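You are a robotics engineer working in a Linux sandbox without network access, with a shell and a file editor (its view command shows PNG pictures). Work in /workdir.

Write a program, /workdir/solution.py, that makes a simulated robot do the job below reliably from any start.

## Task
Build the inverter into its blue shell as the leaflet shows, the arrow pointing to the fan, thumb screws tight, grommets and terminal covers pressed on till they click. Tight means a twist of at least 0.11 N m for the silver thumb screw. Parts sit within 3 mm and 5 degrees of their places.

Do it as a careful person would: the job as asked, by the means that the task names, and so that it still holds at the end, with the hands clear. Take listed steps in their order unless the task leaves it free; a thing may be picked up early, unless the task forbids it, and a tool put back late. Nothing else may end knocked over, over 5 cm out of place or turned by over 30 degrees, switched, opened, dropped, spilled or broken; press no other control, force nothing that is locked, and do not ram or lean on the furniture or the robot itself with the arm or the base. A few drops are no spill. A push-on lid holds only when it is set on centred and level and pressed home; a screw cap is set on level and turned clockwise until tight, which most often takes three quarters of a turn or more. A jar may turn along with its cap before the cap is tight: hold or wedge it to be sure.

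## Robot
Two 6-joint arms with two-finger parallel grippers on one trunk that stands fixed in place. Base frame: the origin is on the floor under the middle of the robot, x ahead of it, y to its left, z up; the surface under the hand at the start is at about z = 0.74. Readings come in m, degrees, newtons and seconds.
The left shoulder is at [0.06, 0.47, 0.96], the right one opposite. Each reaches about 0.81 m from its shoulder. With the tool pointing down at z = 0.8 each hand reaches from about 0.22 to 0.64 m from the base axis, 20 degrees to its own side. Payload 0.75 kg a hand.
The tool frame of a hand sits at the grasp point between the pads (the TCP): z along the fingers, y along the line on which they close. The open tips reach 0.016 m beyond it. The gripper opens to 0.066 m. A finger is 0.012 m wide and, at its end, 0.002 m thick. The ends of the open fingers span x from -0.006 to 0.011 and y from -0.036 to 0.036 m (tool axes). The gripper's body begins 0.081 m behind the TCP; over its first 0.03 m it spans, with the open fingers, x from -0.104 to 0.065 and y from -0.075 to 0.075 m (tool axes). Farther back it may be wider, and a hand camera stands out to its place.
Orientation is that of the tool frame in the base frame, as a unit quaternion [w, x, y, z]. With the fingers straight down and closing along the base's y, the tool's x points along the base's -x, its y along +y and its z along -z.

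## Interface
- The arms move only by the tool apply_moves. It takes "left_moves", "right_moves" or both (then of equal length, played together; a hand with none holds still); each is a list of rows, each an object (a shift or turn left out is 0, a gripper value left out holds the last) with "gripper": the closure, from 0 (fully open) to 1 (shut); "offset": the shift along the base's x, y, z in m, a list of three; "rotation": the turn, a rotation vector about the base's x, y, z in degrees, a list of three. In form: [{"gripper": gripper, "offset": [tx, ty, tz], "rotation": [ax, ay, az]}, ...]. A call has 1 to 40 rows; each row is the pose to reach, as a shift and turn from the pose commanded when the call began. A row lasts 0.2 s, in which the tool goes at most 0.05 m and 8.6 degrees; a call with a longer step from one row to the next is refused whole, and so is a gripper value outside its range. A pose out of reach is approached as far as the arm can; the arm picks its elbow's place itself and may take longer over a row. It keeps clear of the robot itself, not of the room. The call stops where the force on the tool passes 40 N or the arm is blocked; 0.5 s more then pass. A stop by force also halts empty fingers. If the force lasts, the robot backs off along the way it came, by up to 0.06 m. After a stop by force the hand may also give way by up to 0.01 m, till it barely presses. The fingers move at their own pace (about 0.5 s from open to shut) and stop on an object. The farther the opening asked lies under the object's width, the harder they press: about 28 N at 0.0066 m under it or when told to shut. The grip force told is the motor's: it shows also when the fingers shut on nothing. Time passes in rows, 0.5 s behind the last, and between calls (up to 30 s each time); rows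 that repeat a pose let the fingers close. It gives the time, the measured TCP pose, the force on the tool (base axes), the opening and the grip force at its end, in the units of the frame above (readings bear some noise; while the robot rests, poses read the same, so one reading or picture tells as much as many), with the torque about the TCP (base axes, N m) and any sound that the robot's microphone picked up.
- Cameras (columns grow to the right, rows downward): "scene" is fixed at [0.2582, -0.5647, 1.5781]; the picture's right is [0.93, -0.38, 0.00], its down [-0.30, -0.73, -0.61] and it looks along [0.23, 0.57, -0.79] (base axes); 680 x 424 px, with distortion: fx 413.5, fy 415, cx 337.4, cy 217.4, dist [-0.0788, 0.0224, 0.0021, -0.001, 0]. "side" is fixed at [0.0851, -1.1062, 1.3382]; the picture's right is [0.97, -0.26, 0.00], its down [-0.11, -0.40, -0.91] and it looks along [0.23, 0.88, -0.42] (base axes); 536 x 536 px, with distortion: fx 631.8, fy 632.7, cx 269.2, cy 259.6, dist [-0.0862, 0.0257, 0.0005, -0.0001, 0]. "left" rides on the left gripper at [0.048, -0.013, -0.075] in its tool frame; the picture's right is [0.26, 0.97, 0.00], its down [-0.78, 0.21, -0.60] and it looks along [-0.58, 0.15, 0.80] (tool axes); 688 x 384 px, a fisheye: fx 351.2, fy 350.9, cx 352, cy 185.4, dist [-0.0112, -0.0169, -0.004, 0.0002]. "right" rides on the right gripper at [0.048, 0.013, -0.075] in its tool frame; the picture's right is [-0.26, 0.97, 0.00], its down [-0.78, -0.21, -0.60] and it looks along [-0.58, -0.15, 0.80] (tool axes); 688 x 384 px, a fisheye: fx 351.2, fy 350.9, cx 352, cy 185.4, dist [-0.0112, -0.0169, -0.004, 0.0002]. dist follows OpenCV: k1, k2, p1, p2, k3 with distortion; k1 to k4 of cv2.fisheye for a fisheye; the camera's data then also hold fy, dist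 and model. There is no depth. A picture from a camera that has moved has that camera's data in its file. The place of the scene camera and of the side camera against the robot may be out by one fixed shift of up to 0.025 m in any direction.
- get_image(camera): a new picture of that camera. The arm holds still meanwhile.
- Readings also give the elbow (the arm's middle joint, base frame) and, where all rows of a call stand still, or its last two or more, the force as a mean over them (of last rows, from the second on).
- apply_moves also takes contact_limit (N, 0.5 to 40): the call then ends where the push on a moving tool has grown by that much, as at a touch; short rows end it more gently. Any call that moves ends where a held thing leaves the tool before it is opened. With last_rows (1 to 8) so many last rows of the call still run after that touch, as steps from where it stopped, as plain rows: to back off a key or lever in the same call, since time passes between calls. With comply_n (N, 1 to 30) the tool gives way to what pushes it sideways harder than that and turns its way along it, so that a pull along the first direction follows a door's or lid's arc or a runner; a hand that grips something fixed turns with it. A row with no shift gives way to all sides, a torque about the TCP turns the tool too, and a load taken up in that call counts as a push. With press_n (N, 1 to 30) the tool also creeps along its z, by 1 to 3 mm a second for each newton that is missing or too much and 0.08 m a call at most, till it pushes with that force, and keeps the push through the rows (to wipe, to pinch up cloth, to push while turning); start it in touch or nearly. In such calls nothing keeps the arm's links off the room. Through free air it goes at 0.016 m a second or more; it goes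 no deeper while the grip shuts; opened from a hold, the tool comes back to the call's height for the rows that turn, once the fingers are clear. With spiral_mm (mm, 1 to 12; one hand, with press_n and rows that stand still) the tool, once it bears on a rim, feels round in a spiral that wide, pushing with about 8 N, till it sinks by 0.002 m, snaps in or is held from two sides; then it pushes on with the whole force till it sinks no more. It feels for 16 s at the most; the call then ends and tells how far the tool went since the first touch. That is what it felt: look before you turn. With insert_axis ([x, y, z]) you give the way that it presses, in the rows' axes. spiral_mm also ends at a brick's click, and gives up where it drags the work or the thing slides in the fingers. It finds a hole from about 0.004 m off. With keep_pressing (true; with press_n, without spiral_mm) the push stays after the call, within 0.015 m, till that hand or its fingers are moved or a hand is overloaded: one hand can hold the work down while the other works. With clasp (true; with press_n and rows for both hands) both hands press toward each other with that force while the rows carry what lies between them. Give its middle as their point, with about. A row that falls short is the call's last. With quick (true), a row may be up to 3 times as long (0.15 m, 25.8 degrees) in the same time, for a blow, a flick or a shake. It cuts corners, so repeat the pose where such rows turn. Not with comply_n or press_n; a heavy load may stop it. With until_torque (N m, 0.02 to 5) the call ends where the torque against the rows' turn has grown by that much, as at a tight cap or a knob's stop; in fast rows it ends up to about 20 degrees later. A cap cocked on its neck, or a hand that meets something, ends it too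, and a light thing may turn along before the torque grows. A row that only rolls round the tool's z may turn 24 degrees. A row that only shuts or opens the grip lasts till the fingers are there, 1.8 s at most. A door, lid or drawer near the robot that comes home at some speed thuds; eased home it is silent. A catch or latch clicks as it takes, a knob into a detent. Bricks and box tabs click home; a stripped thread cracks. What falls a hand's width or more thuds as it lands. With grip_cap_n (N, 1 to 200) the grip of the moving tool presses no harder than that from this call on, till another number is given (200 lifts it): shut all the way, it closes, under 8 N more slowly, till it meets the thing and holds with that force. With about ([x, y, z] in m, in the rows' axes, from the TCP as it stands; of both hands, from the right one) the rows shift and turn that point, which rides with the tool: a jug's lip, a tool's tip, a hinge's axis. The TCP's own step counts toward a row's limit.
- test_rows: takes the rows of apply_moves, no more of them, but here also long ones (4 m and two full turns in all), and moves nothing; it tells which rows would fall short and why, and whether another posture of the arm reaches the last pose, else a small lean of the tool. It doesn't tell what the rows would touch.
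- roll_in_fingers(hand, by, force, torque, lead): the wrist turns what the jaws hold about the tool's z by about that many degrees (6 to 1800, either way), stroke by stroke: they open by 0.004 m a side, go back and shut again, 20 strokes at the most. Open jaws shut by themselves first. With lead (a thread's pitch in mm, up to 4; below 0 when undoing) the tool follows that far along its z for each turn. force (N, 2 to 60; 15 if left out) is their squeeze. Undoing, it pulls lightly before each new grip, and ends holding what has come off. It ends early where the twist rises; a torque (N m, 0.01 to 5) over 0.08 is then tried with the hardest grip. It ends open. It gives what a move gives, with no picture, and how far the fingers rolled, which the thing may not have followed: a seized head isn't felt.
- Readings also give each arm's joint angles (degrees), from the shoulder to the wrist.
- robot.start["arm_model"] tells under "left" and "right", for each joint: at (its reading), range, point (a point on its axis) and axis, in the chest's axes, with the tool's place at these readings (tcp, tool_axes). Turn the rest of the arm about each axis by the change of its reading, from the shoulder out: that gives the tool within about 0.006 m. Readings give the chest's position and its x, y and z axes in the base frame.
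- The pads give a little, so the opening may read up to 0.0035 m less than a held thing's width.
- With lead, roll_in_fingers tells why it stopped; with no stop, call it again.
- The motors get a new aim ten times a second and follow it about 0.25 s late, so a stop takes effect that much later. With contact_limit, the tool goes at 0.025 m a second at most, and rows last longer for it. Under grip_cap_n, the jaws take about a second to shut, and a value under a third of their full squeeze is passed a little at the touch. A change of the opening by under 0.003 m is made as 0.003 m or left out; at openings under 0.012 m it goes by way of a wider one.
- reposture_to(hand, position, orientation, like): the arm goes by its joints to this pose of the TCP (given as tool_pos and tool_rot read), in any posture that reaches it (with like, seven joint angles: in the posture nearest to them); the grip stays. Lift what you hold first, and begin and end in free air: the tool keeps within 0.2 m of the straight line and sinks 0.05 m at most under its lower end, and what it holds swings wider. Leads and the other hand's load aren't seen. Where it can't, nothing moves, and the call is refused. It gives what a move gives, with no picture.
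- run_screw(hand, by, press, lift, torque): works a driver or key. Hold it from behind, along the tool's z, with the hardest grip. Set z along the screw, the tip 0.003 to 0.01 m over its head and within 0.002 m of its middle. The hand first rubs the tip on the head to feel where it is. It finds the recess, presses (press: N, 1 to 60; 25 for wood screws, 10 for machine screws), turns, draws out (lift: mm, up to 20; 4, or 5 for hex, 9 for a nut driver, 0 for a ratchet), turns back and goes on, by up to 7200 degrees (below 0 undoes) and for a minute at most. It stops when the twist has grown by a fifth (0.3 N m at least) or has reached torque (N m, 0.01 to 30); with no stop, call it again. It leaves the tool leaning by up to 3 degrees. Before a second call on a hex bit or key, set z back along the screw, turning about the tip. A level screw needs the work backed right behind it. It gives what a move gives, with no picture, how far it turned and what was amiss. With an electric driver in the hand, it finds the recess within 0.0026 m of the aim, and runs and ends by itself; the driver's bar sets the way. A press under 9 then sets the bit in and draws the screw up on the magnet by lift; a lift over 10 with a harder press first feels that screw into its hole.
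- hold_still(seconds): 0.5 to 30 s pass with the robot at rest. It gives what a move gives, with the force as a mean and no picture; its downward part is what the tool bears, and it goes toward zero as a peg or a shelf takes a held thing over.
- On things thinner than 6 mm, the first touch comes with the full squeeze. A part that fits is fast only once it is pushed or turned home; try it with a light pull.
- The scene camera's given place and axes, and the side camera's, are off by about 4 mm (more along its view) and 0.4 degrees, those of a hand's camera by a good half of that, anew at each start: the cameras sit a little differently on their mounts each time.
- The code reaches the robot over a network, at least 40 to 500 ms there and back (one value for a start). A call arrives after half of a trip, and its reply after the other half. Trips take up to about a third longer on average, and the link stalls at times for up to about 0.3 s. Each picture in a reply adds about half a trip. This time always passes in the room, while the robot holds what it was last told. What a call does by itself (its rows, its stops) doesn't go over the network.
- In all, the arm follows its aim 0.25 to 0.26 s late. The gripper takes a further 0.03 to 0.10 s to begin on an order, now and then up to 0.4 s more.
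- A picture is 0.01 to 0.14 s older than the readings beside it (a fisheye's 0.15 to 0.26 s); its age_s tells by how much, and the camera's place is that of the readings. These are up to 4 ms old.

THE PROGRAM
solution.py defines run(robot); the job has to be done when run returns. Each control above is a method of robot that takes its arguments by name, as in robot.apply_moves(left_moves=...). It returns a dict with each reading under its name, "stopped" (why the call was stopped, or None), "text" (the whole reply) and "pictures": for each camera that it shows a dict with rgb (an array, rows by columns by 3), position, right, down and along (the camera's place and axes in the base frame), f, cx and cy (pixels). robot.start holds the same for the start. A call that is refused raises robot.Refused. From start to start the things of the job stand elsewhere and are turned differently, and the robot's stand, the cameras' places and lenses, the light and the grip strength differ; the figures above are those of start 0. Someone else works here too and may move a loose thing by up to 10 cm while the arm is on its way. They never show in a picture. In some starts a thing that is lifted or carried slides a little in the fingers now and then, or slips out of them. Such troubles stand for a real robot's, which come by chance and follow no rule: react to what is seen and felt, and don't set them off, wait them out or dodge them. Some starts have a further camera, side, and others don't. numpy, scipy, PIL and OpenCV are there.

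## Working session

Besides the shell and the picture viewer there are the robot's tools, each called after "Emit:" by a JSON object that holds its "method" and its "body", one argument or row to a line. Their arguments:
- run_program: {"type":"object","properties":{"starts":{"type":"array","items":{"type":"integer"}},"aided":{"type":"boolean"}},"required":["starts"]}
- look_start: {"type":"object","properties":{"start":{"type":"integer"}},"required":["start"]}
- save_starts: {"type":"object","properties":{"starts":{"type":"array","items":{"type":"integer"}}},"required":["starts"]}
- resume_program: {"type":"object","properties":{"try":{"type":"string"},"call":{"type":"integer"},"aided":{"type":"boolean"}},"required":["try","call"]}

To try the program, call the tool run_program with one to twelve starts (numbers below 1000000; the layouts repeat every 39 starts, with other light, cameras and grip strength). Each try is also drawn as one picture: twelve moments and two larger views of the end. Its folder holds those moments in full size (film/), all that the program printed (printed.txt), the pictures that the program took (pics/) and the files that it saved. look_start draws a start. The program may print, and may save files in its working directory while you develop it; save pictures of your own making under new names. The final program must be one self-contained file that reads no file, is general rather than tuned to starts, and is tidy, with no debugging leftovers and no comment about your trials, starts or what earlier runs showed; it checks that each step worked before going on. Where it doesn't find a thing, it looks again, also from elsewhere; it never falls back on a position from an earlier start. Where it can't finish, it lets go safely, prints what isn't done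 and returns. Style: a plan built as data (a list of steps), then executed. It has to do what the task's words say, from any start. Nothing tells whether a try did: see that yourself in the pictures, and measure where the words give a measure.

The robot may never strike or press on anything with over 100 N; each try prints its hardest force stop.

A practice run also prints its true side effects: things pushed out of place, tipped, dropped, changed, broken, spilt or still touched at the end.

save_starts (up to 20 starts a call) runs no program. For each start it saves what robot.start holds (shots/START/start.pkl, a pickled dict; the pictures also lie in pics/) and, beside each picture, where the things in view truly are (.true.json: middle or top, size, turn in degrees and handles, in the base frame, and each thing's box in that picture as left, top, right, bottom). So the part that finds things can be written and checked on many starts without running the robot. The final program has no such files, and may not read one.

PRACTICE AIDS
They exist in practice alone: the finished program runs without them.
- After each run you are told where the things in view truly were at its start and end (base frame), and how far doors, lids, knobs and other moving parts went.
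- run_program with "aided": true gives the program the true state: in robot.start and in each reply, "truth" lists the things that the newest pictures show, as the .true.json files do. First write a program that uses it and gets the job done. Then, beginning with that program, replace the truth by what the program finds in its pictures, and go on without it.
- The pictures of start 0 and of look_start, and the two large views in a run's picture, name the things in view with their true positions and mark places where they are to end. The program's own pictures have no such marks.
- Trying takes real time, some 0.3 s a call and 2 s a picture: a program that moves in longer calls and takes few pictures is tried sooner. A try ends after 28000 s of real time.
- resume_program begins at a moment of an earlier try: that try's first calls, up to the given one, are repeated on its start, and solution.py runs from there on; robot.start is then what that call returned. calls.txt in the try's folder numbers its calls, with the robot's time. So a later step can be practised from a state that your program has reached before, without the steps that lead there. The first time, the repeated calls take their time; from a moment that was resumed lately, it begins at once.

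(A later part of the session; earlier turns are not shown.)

View /workdir/v/a.png

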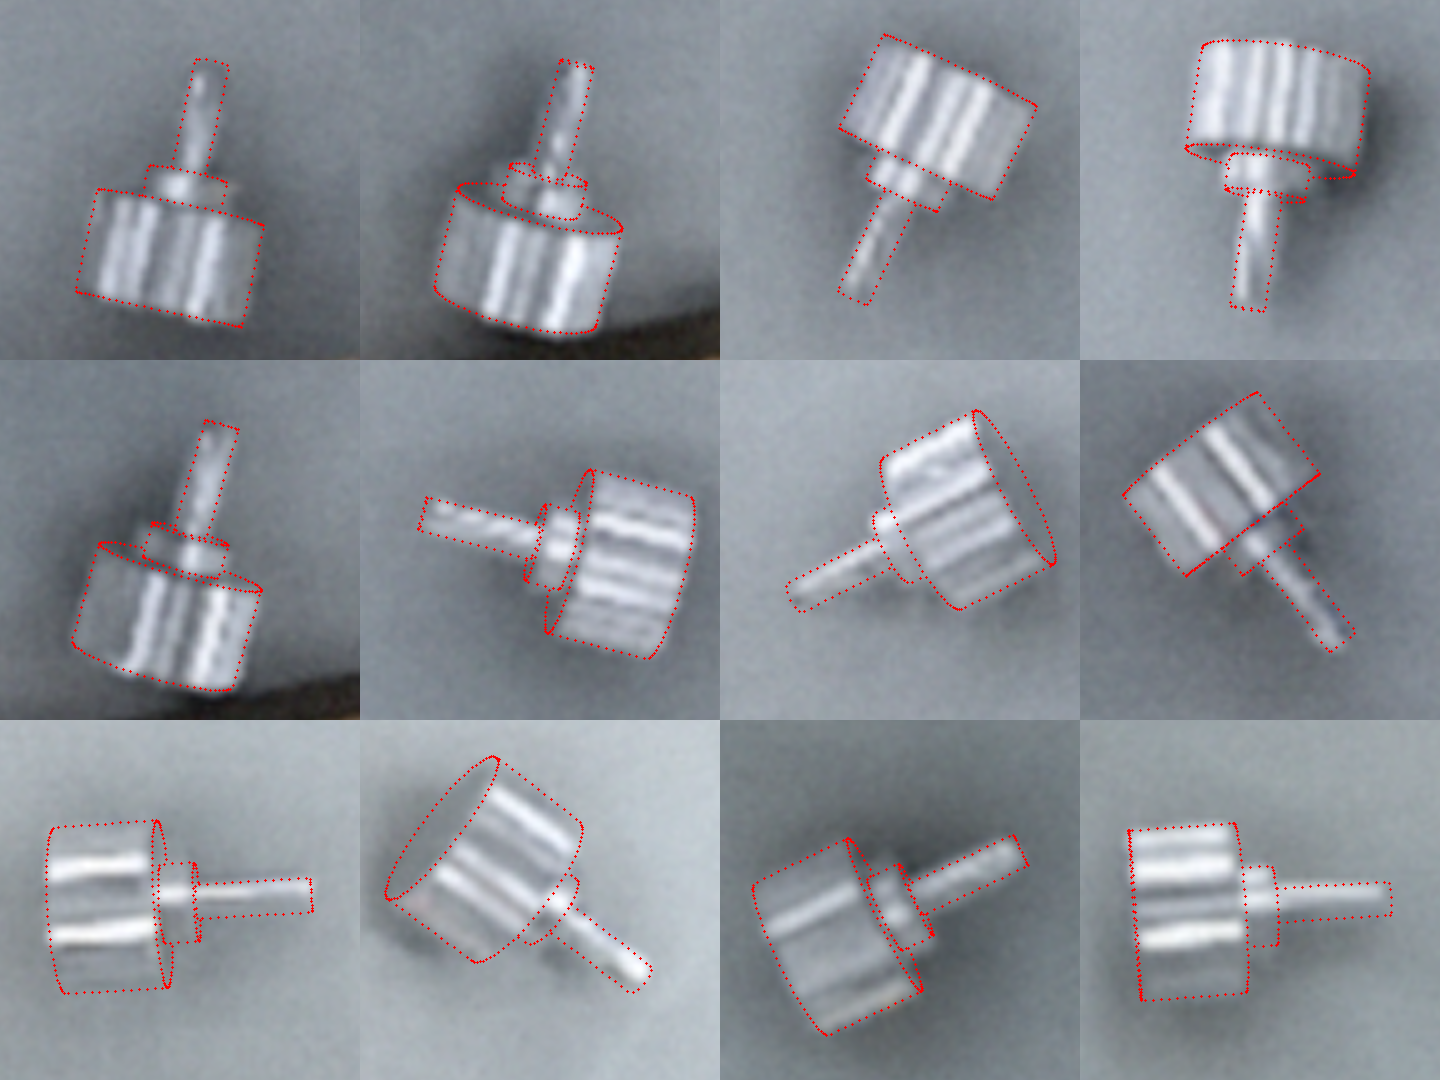

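```bash
cd /workdir && ls && wc -l src/*.py && cat src/d_fit.py
```

```text
__pycache__
build.py
dbg.py
dev.py
dr.sh
dry.py
ed.py
exp
lay.py
m.py
mont.py
old
pics
prof.py
r1.py
r2.py
r3.py
r4.py
r5.py
r6.py
runs
sc1.py
sc2.py
sc3.py
sc4.py
sc5.py
see.py
shots
solution.py
src
start0
t1.py
t2.py
t3.py
t4.py
t5.py
t6.py
t7.py
t8.py
t9.py
tab.py
truthpose.py
v
   124 src/a_geom.py
   112 src/b_model.py
   115 src/c_view.py
    95 src/d_fit.py
   246 src/e_parts.py
    58 src/f_arm.py
   159 src/g_world.py
   227 src/h_arm.py
   175 src/i_cell.py
   142 src/j_find.py
   117 src/k_survey.py
   156 src/l_ways.py
   177 src/m_stance.py
   262 src/n_skill.py
   124 src/o_fit.py
    50 src/p_plan.py
    58 src/q_run.py
  2397 total


# ---------------------------------------------------------------- fitting a shape to a picture

Edges = namedtuple("Edges", "index points normals targets weights bold")
Fit = namedtuple("Fit", "T cover seen spread")


def find_edges(view, shape, seen_as, reach, hidden_by=()):
    """Search `reach` pixels to both sides of each visible edge sample for that edge in the picture.

    `seen_as` is the shape's pose in the camera's frame; `hidden_by` lists other (shape, pose) pairs there.
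    """
    eye = inv(seen_as)[:3, 3]
    index = shape.outline(eye)
    P = apply(seen_as, shape.samples[index, :3])
    uv = view.pixels(P)
    along = view.pixels(P + 0.1 * MM * shape.samples[index, 3:6] @ seen_as[:3, :3].T) - uv
    normals = unit(along[:, ::-1] * (1, -1))
    keep = (P[:, 2] > 0.01) & ((uv > 3) & (uv < view.size - 4)).all(axis=1)
    if keep.any():
        keep[keep] = view.sample(view.clear, uv[keep])[0] > 0
    for other, T in hidden_by:
        keep &= other.cast(inv(T)[:3, 3], unit(P) @ T[:3, :3])[0] > np.linalg.norm(P, axis=1) - MM
    index, uv, normals = index[keep], uv[keep], normals[keep]
    if not len(index):
        return Edges(index, np.zeros((0, 3)), normals, uv, np.zeros(0), np.zeros(0, bool))

    (far_a, a, face_a), (far_b, b, face_b) = (
        shape.cast(eye, view.rays(uv + side * normals) @ seen_as[:3, :3]) for side in (-1.5, 1.5))
    paint_a, paint_b = shape.paints[a], shape.paints[b]
    bold = paint_a != paint_b
    creased = (a >= 0) & ((face_a * face_b).sum(axis=1) < 0.85) & (reach <= 2)
    keep = bold | creased
    index, uv, normals, paint_a, paint_b, bold = (x[keep] for x in (index, uv, normals, paint_a, paint_b, bold))
    if not len(index):
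        return Edges(index, np.zeros((0, 3)), normals, uv, np.zeros(0), bold)

    steps = np.arange(-reach - 2, reach + 3)
    line = uv[:, None] + steps[:, None] * normals[:, None]
    colour = view.sample(view.colour, line)
    clear = view.sample(view.clear, line) > 0
    change = np.linalg.norm(colour[:, 2:] - colour[:, :-2], axis=2)
    before, here, after = change[:, :-2], change[:, 1:-1], change[:, 2:]
    score = np.tanh(here / 0.12) * ((here >= before) & (here > after) & clear[:, :-4] & clear[:, 4:])
    for paint in set(paint_a[bold]) | set(paint_b[bold]):
        if paint:
            like = likeness(paint, colour)
            sides = [(paint_a, paint_b, like[:, :-4], like[:, 4:]), (paint_b, paint_a, like[:, 4:], like[:, :-4])]
            if paint == "silver":
                beyond = (view.sample(view.shows(paint), line[:, 2:-2] + way * normals[:, None]) / 255 for way in (BEY, -BEY))
                sides = [(*side[:3], AMT * glints) for side, glints in zip(sides, beyond)]
            for own, other, inner, outer in sides:
                rows = bold & (own == paint)
                score[rows] *= inner[rows]
                rows &= other == ""
                score[rows] *= 1 - 0.85 * outer[rows]
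    best = (score * np.exp(-0.5 * (steps[2:-2] / (reach + 0.5)) ** 2)).argmax(axis=1)
    pick = np.arange(len(index)), best
    fine = 0.5 * (after[pick] - before[pick]) / np.maximum(2 * here[pick] - before[pick] - after[pick], 1e-6)
    targets = uv + (steps[2:-2][best] + np.clip(fine, -0.5, 0.5))[:, None] * normals
    weights = np.where(score[pick] > 0.12, score[pick], 0) * np.where(bold, 1.0, 0.3)
    return Edges(index, shape.samples[index, :3], normals, targets, weights, bold)


def edge_misfit(view, seen_as, edges):
    """How far each edge lies off in pixels, and how that changes with a twist of the shape."""
    P = apply(seen_as, edges.points)
    uv = view.pixels(P)
    pull = np.stack([((view.pixels(P + 1e-5 * axis) - uv) * edges.normals).sum(axis=1)
                     for axis in seen_as[:3, :3].T], axis=1) / 1e-5
    return ((edges.targets - uv) * edges.normals).sum(axis=1), np.c_[pull, np.cross(edges.points, pull)]


def fit_shape(view, shape, guess, spread, reaches=(14, 10, 6, 4, 2, 2), hidden_by=(), start=None):
    """Fit a shape's pose (base frame) to a picture, given a guess and its covariance in the shape's frame."""
    to_camera = inv(view.T)
    hidden_by = [(other, to_camera @ T) for other, T in hidden_by]
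    expected = to_camera @ guess
    seen_as = expected if start is None else to_camera @ start
    prior = information = np.linalg.inv(spread)
    cover = seen = 0
    for reach in reaches:
        edges = find_edges(view, shape, seen_as, reach, hidden_by)
        seen = int(edges.bold.sum())
        if (edges.weights > 0).sum() < 6:
            return Fit(view.T @ seen_as, 0.0, seen, spread)
        for scale in (max(0.5, reach / 2), max(0.5, reach / 4), max(0.5, reach / 6)):
            miss, J = edge_misfit(view, seen_as, edges)
            w = edges.weights / (1 + (miss / scale) ** 2) ** 2 / (1 + scale ** 2)
            information = prior + J.T @ (w[:, None] * J)
            step = np.linalg.solve(information, J.T @ (w * miss) - prior @ twist(inv(expected) @ seen_as))
            seen_as = seen_as @ untwist(step)
        cover = float(((np.abs(miss) < max(1.0, reach / 3)) & (edges.weights > 0) & edges.bold).sum()) / max(seen, 1)
    return Fit(view.T @ seen_as, cover, seen, np.linalg.inv(information))
```

```bash
cd /workdir && cat src/a_geom.py src/b_model.py src/c_view.py src/e_parts.py
```

```text
import itertools
from collections import namedtuple
from contextlib import suppress
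from dataclasses import dataclass, replace
from functools import cache, cached_property

import cv2
import numpy as np
from scipy.linalg import block_diag
from scipy.sparse import coo_matrix
from scipy.sparse.csgraph import dijkstra
from scipy.spatial import ConvexHull
from scipy.spatial.transform import Rotation

MM = 0.001
TABLE = 0.74
X, Y, Z = np.eye(3)


class Trouble(Exception):
    """Something went otherwise than planned."""


class Blind(Trouble):
    """No camera can get to see a spot."""


class Stopped(Trouble):
    """The robot broke off a move."""


# ---------------------------------------------------------------- poses (4 x 4 matrices)

def pose(p=(0, 0, 0), R=None):
    T = np.eye(4)
    T[:3, 3] = p
    if R is not None:
        T[:3, :3] = R
    return T


def shift(x=0.0, y=0.0, z=0.0):
    return pose((x, y, z))


def turn(axis, degrees):
    a = np.radians(degrees)
    K = skew(axis)
    return pose(R=np.eye(3) + np.sin(a) * K + (1 - np.cos(a)) * K @ K)


def skew(v):
    return np.array([[0, -v[2], v[1]], [v[2], 0, -v[0]], [-v[1], v[0], 0]], float)


def inv(T):
    return pose(-T[:3, :3].T @ T[:3, 3], T[:3, :3].T)


def apply(T, points):
    return np.asarray(points, float) @ T[:3, :3].T + T[:3, 3]


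def twist(T):
    """A pose as six numbers: its shift and its rotation vector (radians)."""
    return np.r_[T[:3, 3], cv2.Rodrigues(np.ascontiguousarray(T[:3, :3]))[0].ravel()]


def untwist(v):
    return pose(v[:3], cv2.Rodrigues(np.array(v[3:], float))[0])


def unit(v):
    return v / (np.linalg.norm(v, axis=-1, keepdims=True) + 1e-12)


def norm(v):
    return float(np.linalg.norm(v))


def angle_between(a, b):
    return float(np.degrees(np.arccos(np.clip(unit(a) @ unit(b), -1, 1))))


def gap_between(A, B):
    """How far apart two poses are, in metres and degrees."""
    v = twist(inv(A) @ B)
    return norm(v[:3]), np.degrees(norm(v[3:]))


def heading(v):
    return float(np.degrees(np.arctan2(v[1], v[0])))


def wrap(degrees):
    return (degrees + 180.0) % 360.0 - 180.0


def flat(x, y, yaw=0.0, z=TABLE):
    return shift(x, y, z) @ turn(Z, yaw)


def spins(T, count):
    """The poses that look the same for a part with that many like sides about its z."""
    return np.array([T @ turn(Z, 360 * k / count) for k in range(count)])


def blend(A, B, t):
    """The pose a fraction t of the way from A to B."""
    return A @ untwist(t * twist(inv(A) @ B))


def adjoint(T):
    """Turns a twist in a frame into the same twist as seen from where that frame has the pose T."""
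    return np.block([[T[:3, :3], skew(T[:3, 3]) @ T[:3, :3]], [np.zeros((3, 3)), T[:3, :3]]])


def doubt(mm, degrees):
    """A covariance of a twist from its spreads along and about the three axes."""
    return np.diag(np.r_[np.ones(3) * mm * MM, np.radians(np.ones(3) * degrees)] ** 2)


def carried(T, covariance):
    return adjoint(T) @ covariance @ adjoint(T).T


# ---------------------------------------------------------------- shapes of things

class Solid:
    """A convex piece of one paint. Edges flatter than `crease` show only in outline."""

    def __init__(self, corners, paint, crease=35, drawn=True):
        self.corners = np.array(corners, float) * MM
        self.paint, self.drawn = paint, drawn
        hull = ConvexHull(self.corners)
        eq = hull.equations
        self.planes = eq[np.unique(eq.round(6), axis=0, return_index=True)[1]]
        self.edges = []
        for i, (face, around) in enumerate(zip(hull.simplices, hull.neighbors)):
            for k, j in enumerate(around):
                bend = eq[i, :3] @ eq[j, :3]
                if j > i and bend < 0.99999:
                    a, b = self.corners[np.delete(face, k)]
                    self.edges.append((a, b, eq[i, :3], eq[j, :3], bend < np.cos(np.radians(crease))))


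def box(x, y, z, paint, **more):
    return Solid(list(itertools.product(x, y, z)), paint, **more)


def lathe(centre, profile, paint, axis=2, sides=24, **more):
    """A turned piece: `profile` lists (place along the axis, radius) in mm."""
    a = np.arange(sides) * 2 * np.pi / sides
    rings = [np.c_[r * np.cos(a), r * np.sin(a), np.full(sides, h)] for h, r in profile]
    return Solid(np.roll(np.vstack(rings), axis + 1, axis=1) + centre, paint, **more)


class Shape:
    """A thing made of solids, with points sampled along its edges."""

    def __init__(self, solids, spacing=2.0):
        self.solids, self.spacing = solids, spacing * MM
        self.planes = np.vstack([s.planes for s in solids])
        self.first = np.cumsum([0] + [len(s.planes) for s in solids[:-1]])
        self.paints = np.array([s.paint for s in solids] + [""])
        self.corners = np.vstack([s.corners for s in solids])
        self.low, self.high = self.corners.min(axis=0), self.corners.max(axis=0)
        self.middle, self.radius = (self.low + self.high) / 2, norm(self.high - self.low) / 2

    def depth(self, points):
        """Roughly the distance of each point from the shape; below zero inside it."""
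        d = points @ self.planes[:, :3].T + self.planes[:, 3]
        return np.maximum.reduceat(d, self.first, axis=1).min(axis=1)

    def cast(self, eye, rays):
        """For each ray from the eye: how far it gets, the solid it meets (-1 for none), the normal there."""
        height = (self.planes[:, :3] @ eye + self.planes[:, 3]).astype(np.float32)
        slope = rays.astype(np.float32) @ self.planes[:, :3].T.astype(np.float32)
        slope[np.abs(slope) < 1e-9] = 1e-9
        t = -height / slope
        enter = np.maximum.reduceat(np.where(slope < 0, t, 0), self.first, axis=1)
        leave = np.minimum.reduceat(np.where(slope > 0, t, np.inf), self.first, axis=1)
        enter[enter >= leave] = np.inf
        far = enter.min(axis=1)
        face = np.abs(t - np.minimum(far, 9.0)[:, None]).argmin(axis=1)
        return far, np.where(np.isfinite(far), enter.argmin(axis=1), -1), self.planes[face, :3]

    @cached_property
    def probes(self):
        """Points along all edges, for telling how near the shape comes to another."""
        step = min(3 * self.spacing, self.radius / 2)
        points = np.vstack([np.linspace(a, b, int(norm(b - a) / step) + 2) for s in self.solids for a, b, *_ in s.edges])
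        return points[np.unique((points / (step / 3)).round(), axis=0, return_index=True)[1]]

    @cached_property
    def hull(self):
        return self.corners[ConvexHull(self.corners).vertices]

    @cached_property
    def footprint(self):
        """Points that stand for the ground which the shape takes up."""
        grid = np.mgrid[self.low[0]:self.high[0]:0.014, self.low[1]:self.high[1]:0.014, 0:1].reshape(3, -1).T + (0, 0, 1.8 * MM)
        points = np.vstack([self.hull, self.probes, grid[self.depth(grid) < 0]])
        level = points[:, :2] if self.radius > 0.02 else points
        return np.float32(points[np.unique((level / 0.008).round(), axis=0, return_index=True)[1]])

    @cached_property
    def samples(self):
        rows = []
        for k, solid in enumerate(self.solids):
            for a, b, n1, n2, sharp in solid.edges if solid.drawn else ():
                count = max(1, round(norm(b - a) / self.spacing))
                for t in (np.arange(count) + 0.5) / count:
                    rows.append(np.r_[a + t * (b - a), unit(b - a), n1, n2, sharp, k])
        return np.array(rows)

    def outline(self, eye):
        """The edge samples that can be seen from the eye: their rows in `samples`."""
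        s = self.samples
        rays = s[:, :3] - eye
        front1, front2 = (rays * s[:, 6:9]).sum(1) < 0, (rays * s[:, 9:12]).sum(1) < 0
        index = np.flatnonzero(np.where(s[:, 12] > 0, front1 | front2, front1 ^ front2))
        length = np.linalg.norm(rays[index], axis=1)
        return index[self.cast(eye, rays[index] / length[:, None])[0] > length - 0.3 * MM]


def separation(a, at_a, b, at_b, far):
    """Roughly the distance between two shapes at two poses, told up to `far`."""
    nearest = far
    if norm(apply(at_a, a.middle) - apply(at_b, b.middle)) < a.radius + b.radius + far:
        for one, other, T in ((a, b, inv(at_b) @ at_a), (b, a, inv(at_a) @ at_b)):
            P = apply(T, one.probes)
            P = P[((P > other.low - far) & (P < other.high + far)).all(axis=1)]
            if len(P):
                nearest = min(nearest, other.depth(P).min())
    return nearest


# ---------------------------------------------------------------- pictures

class View:
    """A picture with its lens; `T` is the camera's pose in the base frame. `greys` gathers what grey looks like to that camera."""

    def __init__(self, picture, greys=None):
        self.rgb = picture["rgb"]
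        self.some = self.rgb[2::6, 2::6].reshape(-1, 3) + np.float32(1)
        self.greys = [] if greys is None else greys
        if len(self.greys) < 12:
            self.greys.append(unit(self.grey(np.array([0.95, 1.0, 1.02]), 0.14)))
        self.f = np.array([picture["f"], picture.get("fy", picture["f"])])
        self.c = np.array([picture["cx"], picture["cy"]])
        self.dist = np.array(picture.get("dist", np.zeros(5)), float)
        self.fisheye = picture.get("model") == "fisheye"
        self.size = np.array(self.rgb.shape[1::-1])
        axes = np.c_[picture["right"], picture["down"], picture["along"]]
        self.T = pose(picture["position"], Rotation.from_matrix(axes).as_matrix())
        self.clear, self.paints = np.ones(self.rgb.shape[:2], np.uint8), {}

    def pixels(self, P):
        """Where points given in the camera's frame fall in the picture."""
        k = self.dist
        if self.fisheye:
            r = np.hypot(P[..., 0], P[..., 1]) + 1e-12
            t = np.arctan2(r, P[..., 2])
            u = np.minimum(t, 1.25) ** 2
            bent = t * (1 + u * (k[0] + u * (k[1] + u * (k[2] + u * k[3]))))
            return P[..., :2] * (bent / r)[..., None] * self.f + self.c
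        x, y = np.moveaxis(P[..., :2] / np.maximum(P[..., 2:], 1e-3), -1, 0)
        u = np.minimum(x * x + y * y, 1.5)
        g = 1 + u * (k[0] + u * (k[1] + u * k[4]))
        bent = np.stack([x * g + 2 * k[2] * x * y + k[3] * (u + 2 * x * x),
                         y * g + 2 * k[3] * x * y + k[2] * (u + 2 * y * y)], -1)
        return bent * self.f + self.c

    def rays(self, uv):
        """Unit rays in the camera's frame through pixels."""
        K = np.array([[self.f[0], 0, self.c[0]], [0, self.f[1], self.c[1]], [0, 0, 1]])
        undo = cv2.fisheye.undistortPoints if self.fisheye else cv2.undistortPoints
        xy = undo(np.array(uv, float).reshape(-1, 1, 2), K, self.dist).reshape(-1, 2)
        return unit(np.c_[xy, np.ones(len(xy))])

    def project(self, points):
        return self.pixels(apply(inv(self.T), points))

    def on_level(self, uv, z):
        """Where the rays through pixels meet the level z."""
        rays = self.rays(uv) @ self.T[:3, :3].T
        return self.T[:3, 3] + rays * ((z - self.T[2, 3]) / np.minimum(rays[:, 2:], -1e-3))

    def sample(self, image, uv):
        uv = np.asarray(uv, np.float32)
        uv = uv if uv.ndim == 3 else uv[None]
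        return cv2.remap(image, uv[..., 0], uv[..., 1], cv2.INTER_LINEAR)

    def grey(self, cast, tolerance):
        """The colours of the brighter pixels that are grey under a colour cast."""
        some = self.some / cast
        bright = some.mean(axis=1)
        grey = (np.ptp(some, axis=1) < tolerance * bright) & (bright > max(70, 0.5 * np.percentile(bright, 85)))
        return np.vstack([self.some[grey], np.tile(160 * cast, (40, 1))])

    @cached_property
    def colour(self):
        """The picture, smoothed and scaled so that the grey bench is about (1, 1, 1)."""
        cast = np.median(np.vstack(self.greys), axis=0) * np.sqrt(3)
        return cv2.GaussianBlur(self.rgb.astype(np.float32), (0, 0), 0.7) / np.float32(cast * np.median(self.grey(cast, 0.08) / cast))

    def shows(self, paint):
        """How well each pixel suits a paint. Bare metal differs from the bench only in its fine glints."""
        if paint not in self.paints:
            like = likeness(paint, self.colour)
            if paint == "silver":
                fine = cv2.GaussianBlur(np.log(self.colour.mean(axis=2) + 0.05), (0, 0), 0.6)
                glints = cv2.GaussianBlur(np.abs(fine - cv2.GaussianBlur(fine, (0, 0), 1.6)), (0, 0), 1.2)
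                apart = cv2.erode(np.uint8(cv2.GaussianBlur(like, (0, 0), 1.5) > 0.6), np.ones((7, 7)))
                like = cv2.morphologyEx(np.clip(glints / np.median(glints) / 2.5 - 0.8, 0, 1) * apart, cv2.MORPH_CLOSE, np.ones((5, 5)))
            self.paints[paint] = np.uint8(255 * like)
        return self.paints[paint]


# Each paint: its hue (degrees) and how far that may be off, its range of saturation, its range of brightness.
PAINTS = {
    "blue": (221, 12, (0.42, 1.0), (0.12, 9.0)),
    "yellow": (52, 13, (0.35, 1.0), (0.55, 9.0)),
    "brass": (42, 12, (0.2, 1.0), (0.15, 9.0)),
    "wood": (30, 8, (0.32, 1.0), (0.15, 9.0)),
    "red": (356, 12, (0.50, 1.0), (0.30, 9.0)),
    "pink": (342, 14, (0.17, 0.62), (0.65, 9.0)),
    "green": (140, 32, (0.28, 1.0), (0.10, 9.0)),
    "pale": (66, 26, (0.08, 0.30), (0.75, 9.0)),
    "silver": (0, 180, (0.0, 0.30), (0.3, 9.0)),
    "white": (0, 180, (0.0, 0.20), (1.05, 9.0)),
    "copper": (26, 8, (0.40, 1.0), (0.3, 9.0)),
    "black": (0, 180, (0.0, 0.42), (0.0, 0.52)),
    "bench": (0, 180, (0.0, 0.11), (0.5, 1.45)),
    "paper": (0, 180, (0.0, 0.22), (1.3, 9.0)),
    "any": (0, 180, (0.0, 1.0), (0.0, 9.0)),
}


def likeness(paint, colour):
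    """How well colours (last axis) suit a paint, from 0 to 1."""
    hue, spread, saturation, brightness = PAINTS[paint]
    h, s, v = np.moveaxis(cv2.cvtColor(np.ascontiguousarray(colour, np.float32), cv2.COLOR_RGB2HSV), -1, 0)

    def ramp(x):
        return np.clip(0.5 + x, 0, 1)

    return (ramp((1.5 * spread - np.abs(wrap(h - hue))) / spread)
            * ramp((s - saturation[0]) / (0.5 * saturation[0]) if saturation[0] else 1) * ramp((saturation[1] - s) / 0.15 if saturation[1] < 1 else 1)
            * ramp((v - brightness[0]) / (0.5 * brightness[0]) if brightness[0] else 1) * ramp((brightness[1] - v) / 0.3))


# ---------------------------------------------------------------- the hand (tool frame, mm)

FINGER_TRAVEL = 66.0


def finger(side, gap, drawn=True):
    corners = [(9, 0, 16), (-0.9, 0, 16), (9, 1.8, 16), (-0.9, 1.8, 16),
               (20, 4.9, -40), (-19.7, 4.9, -40), (21.6, 21, -40), (-5, 21, -40)]
    return Solid([(x, side * (gap / 2 + y), z) for x, y, z in corners], "black", crease=179, drawn=drawn)


def knuckle(side, gap):
    y = side * (gap / 2 + np.array([6.0, 25.0]))
    root = [(x, side * (gap / 2 + b), z) for x, b, z in
            [(20, 4.9, -38), (-19.5, 4.7, -38), (21.6, 20.6, -38), (-5, 21, -38),
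             (23, 6, -55), (-26, 6, -55), (23, 27, -55), (-8, 27, -55),
             (24, 7, -81), (-26, 8, -81), (24, 33, -81), (-8, 33, -81)]]
    return [Solid(root, "black", drawn=False),
            lathe((23, 0, -54), [(y[0], 8.5), (y[1], 9.8)], "black", axis=1, sides=12, drawn=False)]


@cache
def fingers(gap):
    """The two fingers at an opening in mm."""
    return Shape([finger(1, gap), finger(-1, gap)] + knuckle(1, gap) + knuckle(-1, gap), 1.0)


HAND_BODY = Shape([box((-35, 35), (-80, 80), (-115, -76), "black"), box((25, 70), (-30, 30), (-105, -65), "black"),
                   box((-110, -30), (-30, 30), (-145, -88), "black"), box((-48, 48), (-45, 45), (-245, -115), "black")], 5.0)
DECK = Shape([box((-100, 189), (-700, 700), (768, 830), "black")], 10.0)


# ---------------------------------------------------------------- the parts (own frames, mm)

CORNERS = list(itertools.product((1, -1), repeat=2))


def lower_shell():
    """Origin under the middle; the arrow lies on the flange at -y and points to -x."""
    solids = [box((-118, 118), (-46, 46), (0, 2), "blue"), box((-48.1, 8.3), (-68.1, -51.8), (8.5, 8.6), "yellow")]
    for a in (1, -1):
        solids += [box((-118, 118), (a * 43, a * 46), (0, 29.6), "blue"), box((-95, 95), (a * 46, a * 72), (0, 8.5), "blue"),
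                   box((-85, 85), (a * 36.2, a * 43), (0, 4.9), "blue"), box((a * 85, a * 87.7), (-43, 43), (0, 10.1), "blue")]
    for a, b in CORNERS:
        solids += [lathe((a * 101, b * 37.5, 0), [(2, 4.27), (59, 4.27)], "brass", sides=12),
                   lathe((a * 101, b * 37.5, 0), [(59, 2.0), (59.1, 2.0)], "black", sides=12),
                   lathe((a * 70, b * 61, 0), [(8.5, 4.0), (8.6, 4.0)], "black", sides=12),
                   box((a * 115.5, a * 118), (b * 39.9, b * 43), (0, 29.6), "blue"),
                   box((a * 107.7, a * 110.3), (b * 39.9, b * 43), (0, 29.6), "blue")]
    return Shape(solids, 2.0)


def upper_shell():
    solids = [box((-118, 118), (-46, 46), (28.9, 30.9), "blue")]
    solids += [box((-118, 118), (a * 43, a * 46), (0, 28.9), "blue") for a in (1, -1)]
    solids += [box((-73, 73), (y - 0.8, y + 0.8), (30.9, 42), "blue") for y in (-20, -12, -4, 4, 12, 20)]
    solids += [lathe((a * 101, b * 37.5, 0), [(30.9, 2.6), (31, 2.6)], "any", sides=12) for a, b in CORNERS]
    return Shape(solids, 2.0)


def fan_end():
    """Origin in the middle of the plate's lower edge; +y is inward, the red terminal at +x."""
    solids = [box((-42.5, 42.5), (-1, 1), (0, 55), "black"), box((-19.4, 19.4), (1, 14.4), (5, 42.3), "black"),
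              lathe((0, 0, 22), [(-2.2, 18), (-1, 18)], "any", axis=1, sides=12, drawn=False)]
    for x, paint in ((27.1, "red"), (-27.1, "black")):
        solids += [lathe((x, 0, 42), [(-1, 7.1), (-22.5, 6.8), (-24, 5.3)], paint, axis=1, sides=16, crease=60),
                   lathe((x, 0, 42), [(1, 4.3), (8.8, 4.3)], "brass", axis=1, sides=8, crease=60)]
    return Shape(solids, 1.5)


def outlet_end():
    """Origin in the middle of the plate's lower edge; +y is inward."""
    return Shape([box((-42.5, 42.5), (-1, 1), (0, 55), "black"), box((-33.1, 20.1), (-5.5, -1), (2.7, 49.1), "black"),
                  box((-30.8, -9.4), (1, 18.6), (5.3, 45.9), "black"), box((-3.7, 17.6), (1, 18.6), (5.3, 45.9), "black"),
                  box((22.6, 30), (-4.4, -1), (28.5, 45.4), "red"), box((22.1, 30.5), (1, 5.9), (28.5, 45.4), "black")], 1.5)


def circuit_board():
    """Origin on the bench under the middle; the heat sink is at -x, +y."""
    solids = [box((-84, 84), (-41.1, 41.1), (1.5, 3.1), "green"), box((-54.9, 10.9), (18.85, 40.8), (27.3, 47.5), "white"),
              box((-54.9, 10.9), (18.85, 22), (3.1, 27.3), "white", drawn=False),
              box((-44.4, -0.7), (-10.3, 4), (47.1, 47.4), "yellow"), box((-44.1, -1), (-10.3, 4), (3.1, 47.1), "black", drawn=False),
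              box((-44.4, -44.1), (-10.3, 4), (7, 47.4), "yellow"), box((-1, -0.7), (-10.3, 4), (7, 47.4), "yellow"),
              box((-35.4, -9.7), (-17.3, 12), (10, 39.4), "any", drawn=False), box((16, 74), (-41, -36), (3.1, 22), "any", drawn=False),
              lathe((74.5, -15.7, 21.9), [(-7.4, 14.2), (-3.4, 18.2), (3.4, 18.2), (7.4, 14.2)], "copper", axis=0, sides=14, crease=90),
              box((55.7, 78.9), (5, 13.8), (3.1, 23.4), "red")]
    for x, y, radius, top in ((4, -31.1, 7, 38.3), (-66.3, -17.5, 5.7, 29.5), (-66.3, -0.2, 5.7, 29.5)):
        solids += [lathe((x, y, 0), [(3.1, radius + 0.6), (top - 0.1, radius + 0.6)], "black", sides=12, drawn=False),
                   lathe((x, y, 0), [(top - 0.1, radius), (top, radius)], "white", sides=12)]
    return Shape(solids, 2.0)


def liner():
    return Shape([box((-83.5, 83.5), (-34, 34), (0, 1), "pale")]
                 + [box((-83.5, 83.5), (a * 33.2, a * 34), (1, 4), "pale") for a in (1, -1)], 2.0)


def pad():
    return Shape([box((-30, 30), (-10, 10), (-1.5, 1.5), "pink")], 1.5)


def grommet():
    """Origin in the middle of the head, the peg along -z. So it is with the screw and the covers."""
    return Shape([lathe((0, 0, 0), [(-4.3, 7.5), (4.3, 7.5)], "black"), lathe((0, 0, 0), [(-12.7, 3.6), (-4.3, 3.6)], "black", sides=12),
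                  lathe((0, 0, 0), [(4.3, 3.05), (4.5, 3.05)], "brass", sides=16)], 1.0)


def screw():
    return Shape([lathe((0, 0, 0), [(-4.5, 7.4), (4.5, 7.4)], "silver"), lathe((0, 0, 0), [(-7.5, 3.5), (-4.5, 3.5)], "silver", sides=12),
                  lathe((0, 0, 0), [(-17.5, 1.5), (-7.5, 1.5)], "silver", sides=12)], 0.7)


def cover(paint):
    return Shape([lathe((0, 0, 0), [(-9.5, 9.4), (9.5, 9.4)], paint)], 1.0)


# ---------------------------------------------------------------- what else is on the bench

def strip():
    """The wooden strip along x, with four small holes and four large ones."""
    return Shape([box((-136, 136), (-13, 13), (0, 14), "wood")]
                 + [lathe((x, 0, 0), [(14, r), (14.1, r)], "any", sides=12) for x, r in STRIP_HOLES], 3.0)


STRIP_HOLES = [(x, 4.5 if x > 0 else 2.5) for x in range(-119, 120, 34)]


def rack():
    """The rack in which the two ends stand, along x, at y = 37.5 and -37.5."""
    return Shape([box((-48, 48), (-67, 67), (0, 3), "wood")]
                 + [box((a * 40.5, a * 46), (b * 32.5, b * 42.5), (3, 16), "wood") for a, b in CORNERS], 3.0)


def stand():
    """The stand of the liner (at y = -35) and the pad (at y = 50)."""
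    return Shape([box((-50, 50), (-70, 70), (0, 3), "wood"), box((-44, 44), (-55, -15), (3, 15), "wood", drawn=False)]
                 + [box((a * 12, a * 20), (44, 56), (3, 16), "wood") for a in (1, -1)], 3.0)


def leaflet():
    """The room that the leaflet takes up. Origin in the middle of its foot; it leans back towards +x."""
    return Shape([Solid([(x, y, z) for x, z in ((-10, 0), (140, 270), (200, 0)) for y in (-232, 232)], "any")], 8.0)


# ---------------------------------------------------------------- how things may rest and be held

Rest = namedtuple("Rest", "T lying turns rise lean")  # turns: yaws worth trying; rise, lean: doubt in mm, degrees
Grasp = namedtuple("Grasp", "T width opening cost")  # T: the tool's pose on the part; width (0: unknown), opening in mm
PINCH = np.array([4, 0, 16]) * MM  # the middle of the fingertips' ends, in the tool frame
TILTS = (0, 15, -15, 30, -30)


@dataclass(eq=False)
class Kind:
    """A sort of thing. It is put down in its first rest; a match counts from the score `sure`, a fit from the cover `least`.

    It looks the same from `sides` sides about its z, and with `faces` = 2 also upside down.
    `marks` (some places, their half width, their paint) tell one end from the other where the outline does not.
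    """
    name: str
    shape: Shape
    rests: list
    sure: float
    grasps: list = ()
    count: int = 1
    sides: int = 1
    faces: int = 1
    marks: tuple = None
    least: float = 0.4

    @property
    def small(self):
        return self.shape.radius < 0.02

    @property
    def rise(self):
        """How far it is lifted straight up before it may go another way."""
        return 0.014 if self.small else 0.028

    @cached_property
    def rough_grasps(self):
        """Grasps across a round thing that lies on its side, in any direction. They are only good for putting it elsewhere."""
        grasps = []
        for angle in range(0, 360, 15):
            closing = turn(Z, angle)[:3, 0]
            centre = 0 if abs(closing[1]) < 0.75 else -self.shape.middle[2] / MM
            grasps += pinches((0, centre, 0), (closing,), 0, 5, (0, 25, -25, 42, -42, 55, -55), self.shape.radius * 1.7 / MM + abs(centre) + 2, 0, True)
        return [g._replace(T=turn(X, -90) @ g.T) for g in grasps]

    def alike(self, T, lying=False):
        """The poses in which it looks as it does in T. A round thing that lies is held by its level diameter only."""
        return np.vstack([spins(T @ turn(X, 180 * k), 2 if lying and self.small else self.sides) for k in range(self.faces)])


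def resting(tip, height, turns, rise=0.3, lean=0.15):
    return Rest(shift(z=height * MM) @ turn(X, tip), tip > 30, turns, rise, lean)


def pinches(point, closings, width, depth, tilts=TILTS, spare=12, cost=0.0, shallow=False):
    """Grasps of a spot `width` mm across, at tilts about the closing line, the fingertips `depth` mm past the spot.

    With `shallow`, no corner of a tilted fingertip goes deeper than that.
    """
    grasps = []
    for y, tilt in itertools.product(closings, tilts):
        past = (depth - 5 * abs(np.sin(np.radians(tilt)))) / np.cos(np.radians(tilt)) if shallow else depth
        T = pose(np.array(point) * MM, np.c_[np.cross(y, -Z), y, -Z]) @ turn(Y, tilt) @ pose(past * MM * Z - PINCH)
        grasps.append(Grasp(T, width, min(width + spare, FINGER_TRAVEL), cost))
    return grasps


def plate_pinches(y, width, height):
    return pinches((0, y, height), (Y, -Y), width, 0, (0, 10, -10, 20, -20, 30, -30, 40, -40), 14)


def wall_pinches(x, y, cost):
    return pinches((x, y, 29.6), (Y, -Y), 3, 17, cost=cost)


TWIRL = Grasp(turn(X, 180) @ shift(z=-0.0135), 14.8, 28, 0)  # a thumb screw from above, on the axis of the wrist
LOWER = Kind("lower shell", lower_shell(), [resting(0, 0, 44)], 0.35,
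             wall_pinches(0, 44.5, 0) + wall_pinches(0, -44.5, 0) + wall_pinches(-27, -44.5, 0.3) + wall_pinches(36, 44.5, 0.5),
             marks=([(-20, -60, 8.6)], 14, "yellow"))
UPPER = Kind("upper shell", upper_shell(), [resting(0, 0, 44)], 0.35, pinches((0, 0, 42), (Y,), 41.6, 8, spare=14), sides=2)
BOARD = Kind("circuit board", circuit_board(), [resting(0, 0, 36)], 0.1, pinches((-22.5, -3.2, 47.4), (X, -X), 43.7, 17), least=0.25)
LINER = Kind("liner", liner(), [resting(0, 0, 36), resting(0, 16, 36, 1, 0.5)], 0.4,
             [g for x in (0, -30, 30) for g in pinches((x, 33.6, 4), (Y, -Y), 0.8, 2.3, (0, 15, -15), 11, abs(x) / 60, True)], sides=2)
PAD = Kind("thermal pad", pad(),
           [resting(0, 1.5, 24, 3, 6), resting(0, 17.5, 24, 2, 3), resting(45, 11, 24, 3, 12), resting(80, 13, 24, 3, 12)], 0.25,
           pinches((0, 0, 1.5), (Y,), 20, 2.6, shallow=True)
           + pinches((0, 0, 0), (X,), 60, 1.2, TILTS + (45, -45), cost=1.0, shallow=True), sides=2, faces=2)
FAN = Kind("fan end", fan_end(), [resting(0, 3, 24, 1, 2)], 0.35, plate_pinches(6.1, 16.6, 30))
OUTLET = Kind("outlet end", outlet_end(), [resting(0, 3, 24, 1, 2)], 0.3, plate_pinches(6.55, 24.1, 32))
GROMMET = Kind("grommet", grommet(), [resting(0, 12.7, 1, 2.5, 1), resting(80, 7.5, 16, 1.5, 15)], 0.3,
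               pinches((0, 0, 0), (X,), 15, 3, TILTS + (45, -45, 60, -60, 80, -80, 110, -110), 10), count=4, sides=24)
SCREW = Kind("thumb screw", screw(), [resting(90, 7.4, 24, 0.3, 1), resting(0, 21, 1, 0.7, 4)], 0.3,
             pinches((0, 0, 0), (X,), 14.8, 3, (35, -35, 45, -45, 55, -55, 70, -70, 90, -90, 110, -110, 125, -125, 140, -140), 10) + [TWIRL],
             count=4, sides=24)
RED_COVER, BLACK_COVER = (Kind(paint + " cover", cover(paint), [resting(0, 9.5, 1), resting(90, 9.4, 12)], 0.4,
                               pinches((0, 0, 1), (X,), 18.8, 3, (0, 20, -20, 35, -35, 45, -45, 55, -55, 80, -80)), sides=24)
                          for paint in ("red", "black"))
STRIP = Kind("strip", strip(), [resting(0, 0, 72)], 0.3, marks=([(x, 0, 14) for x, _ in STRIP_HOLES[:4]], 5, "wood"))
RACK = Kind("rack", rack(), [resting(0, 0, 36)], 0.1)
STAND = Kind("stand", stand(), [resting(0, 0, 36)], 0.1)
```

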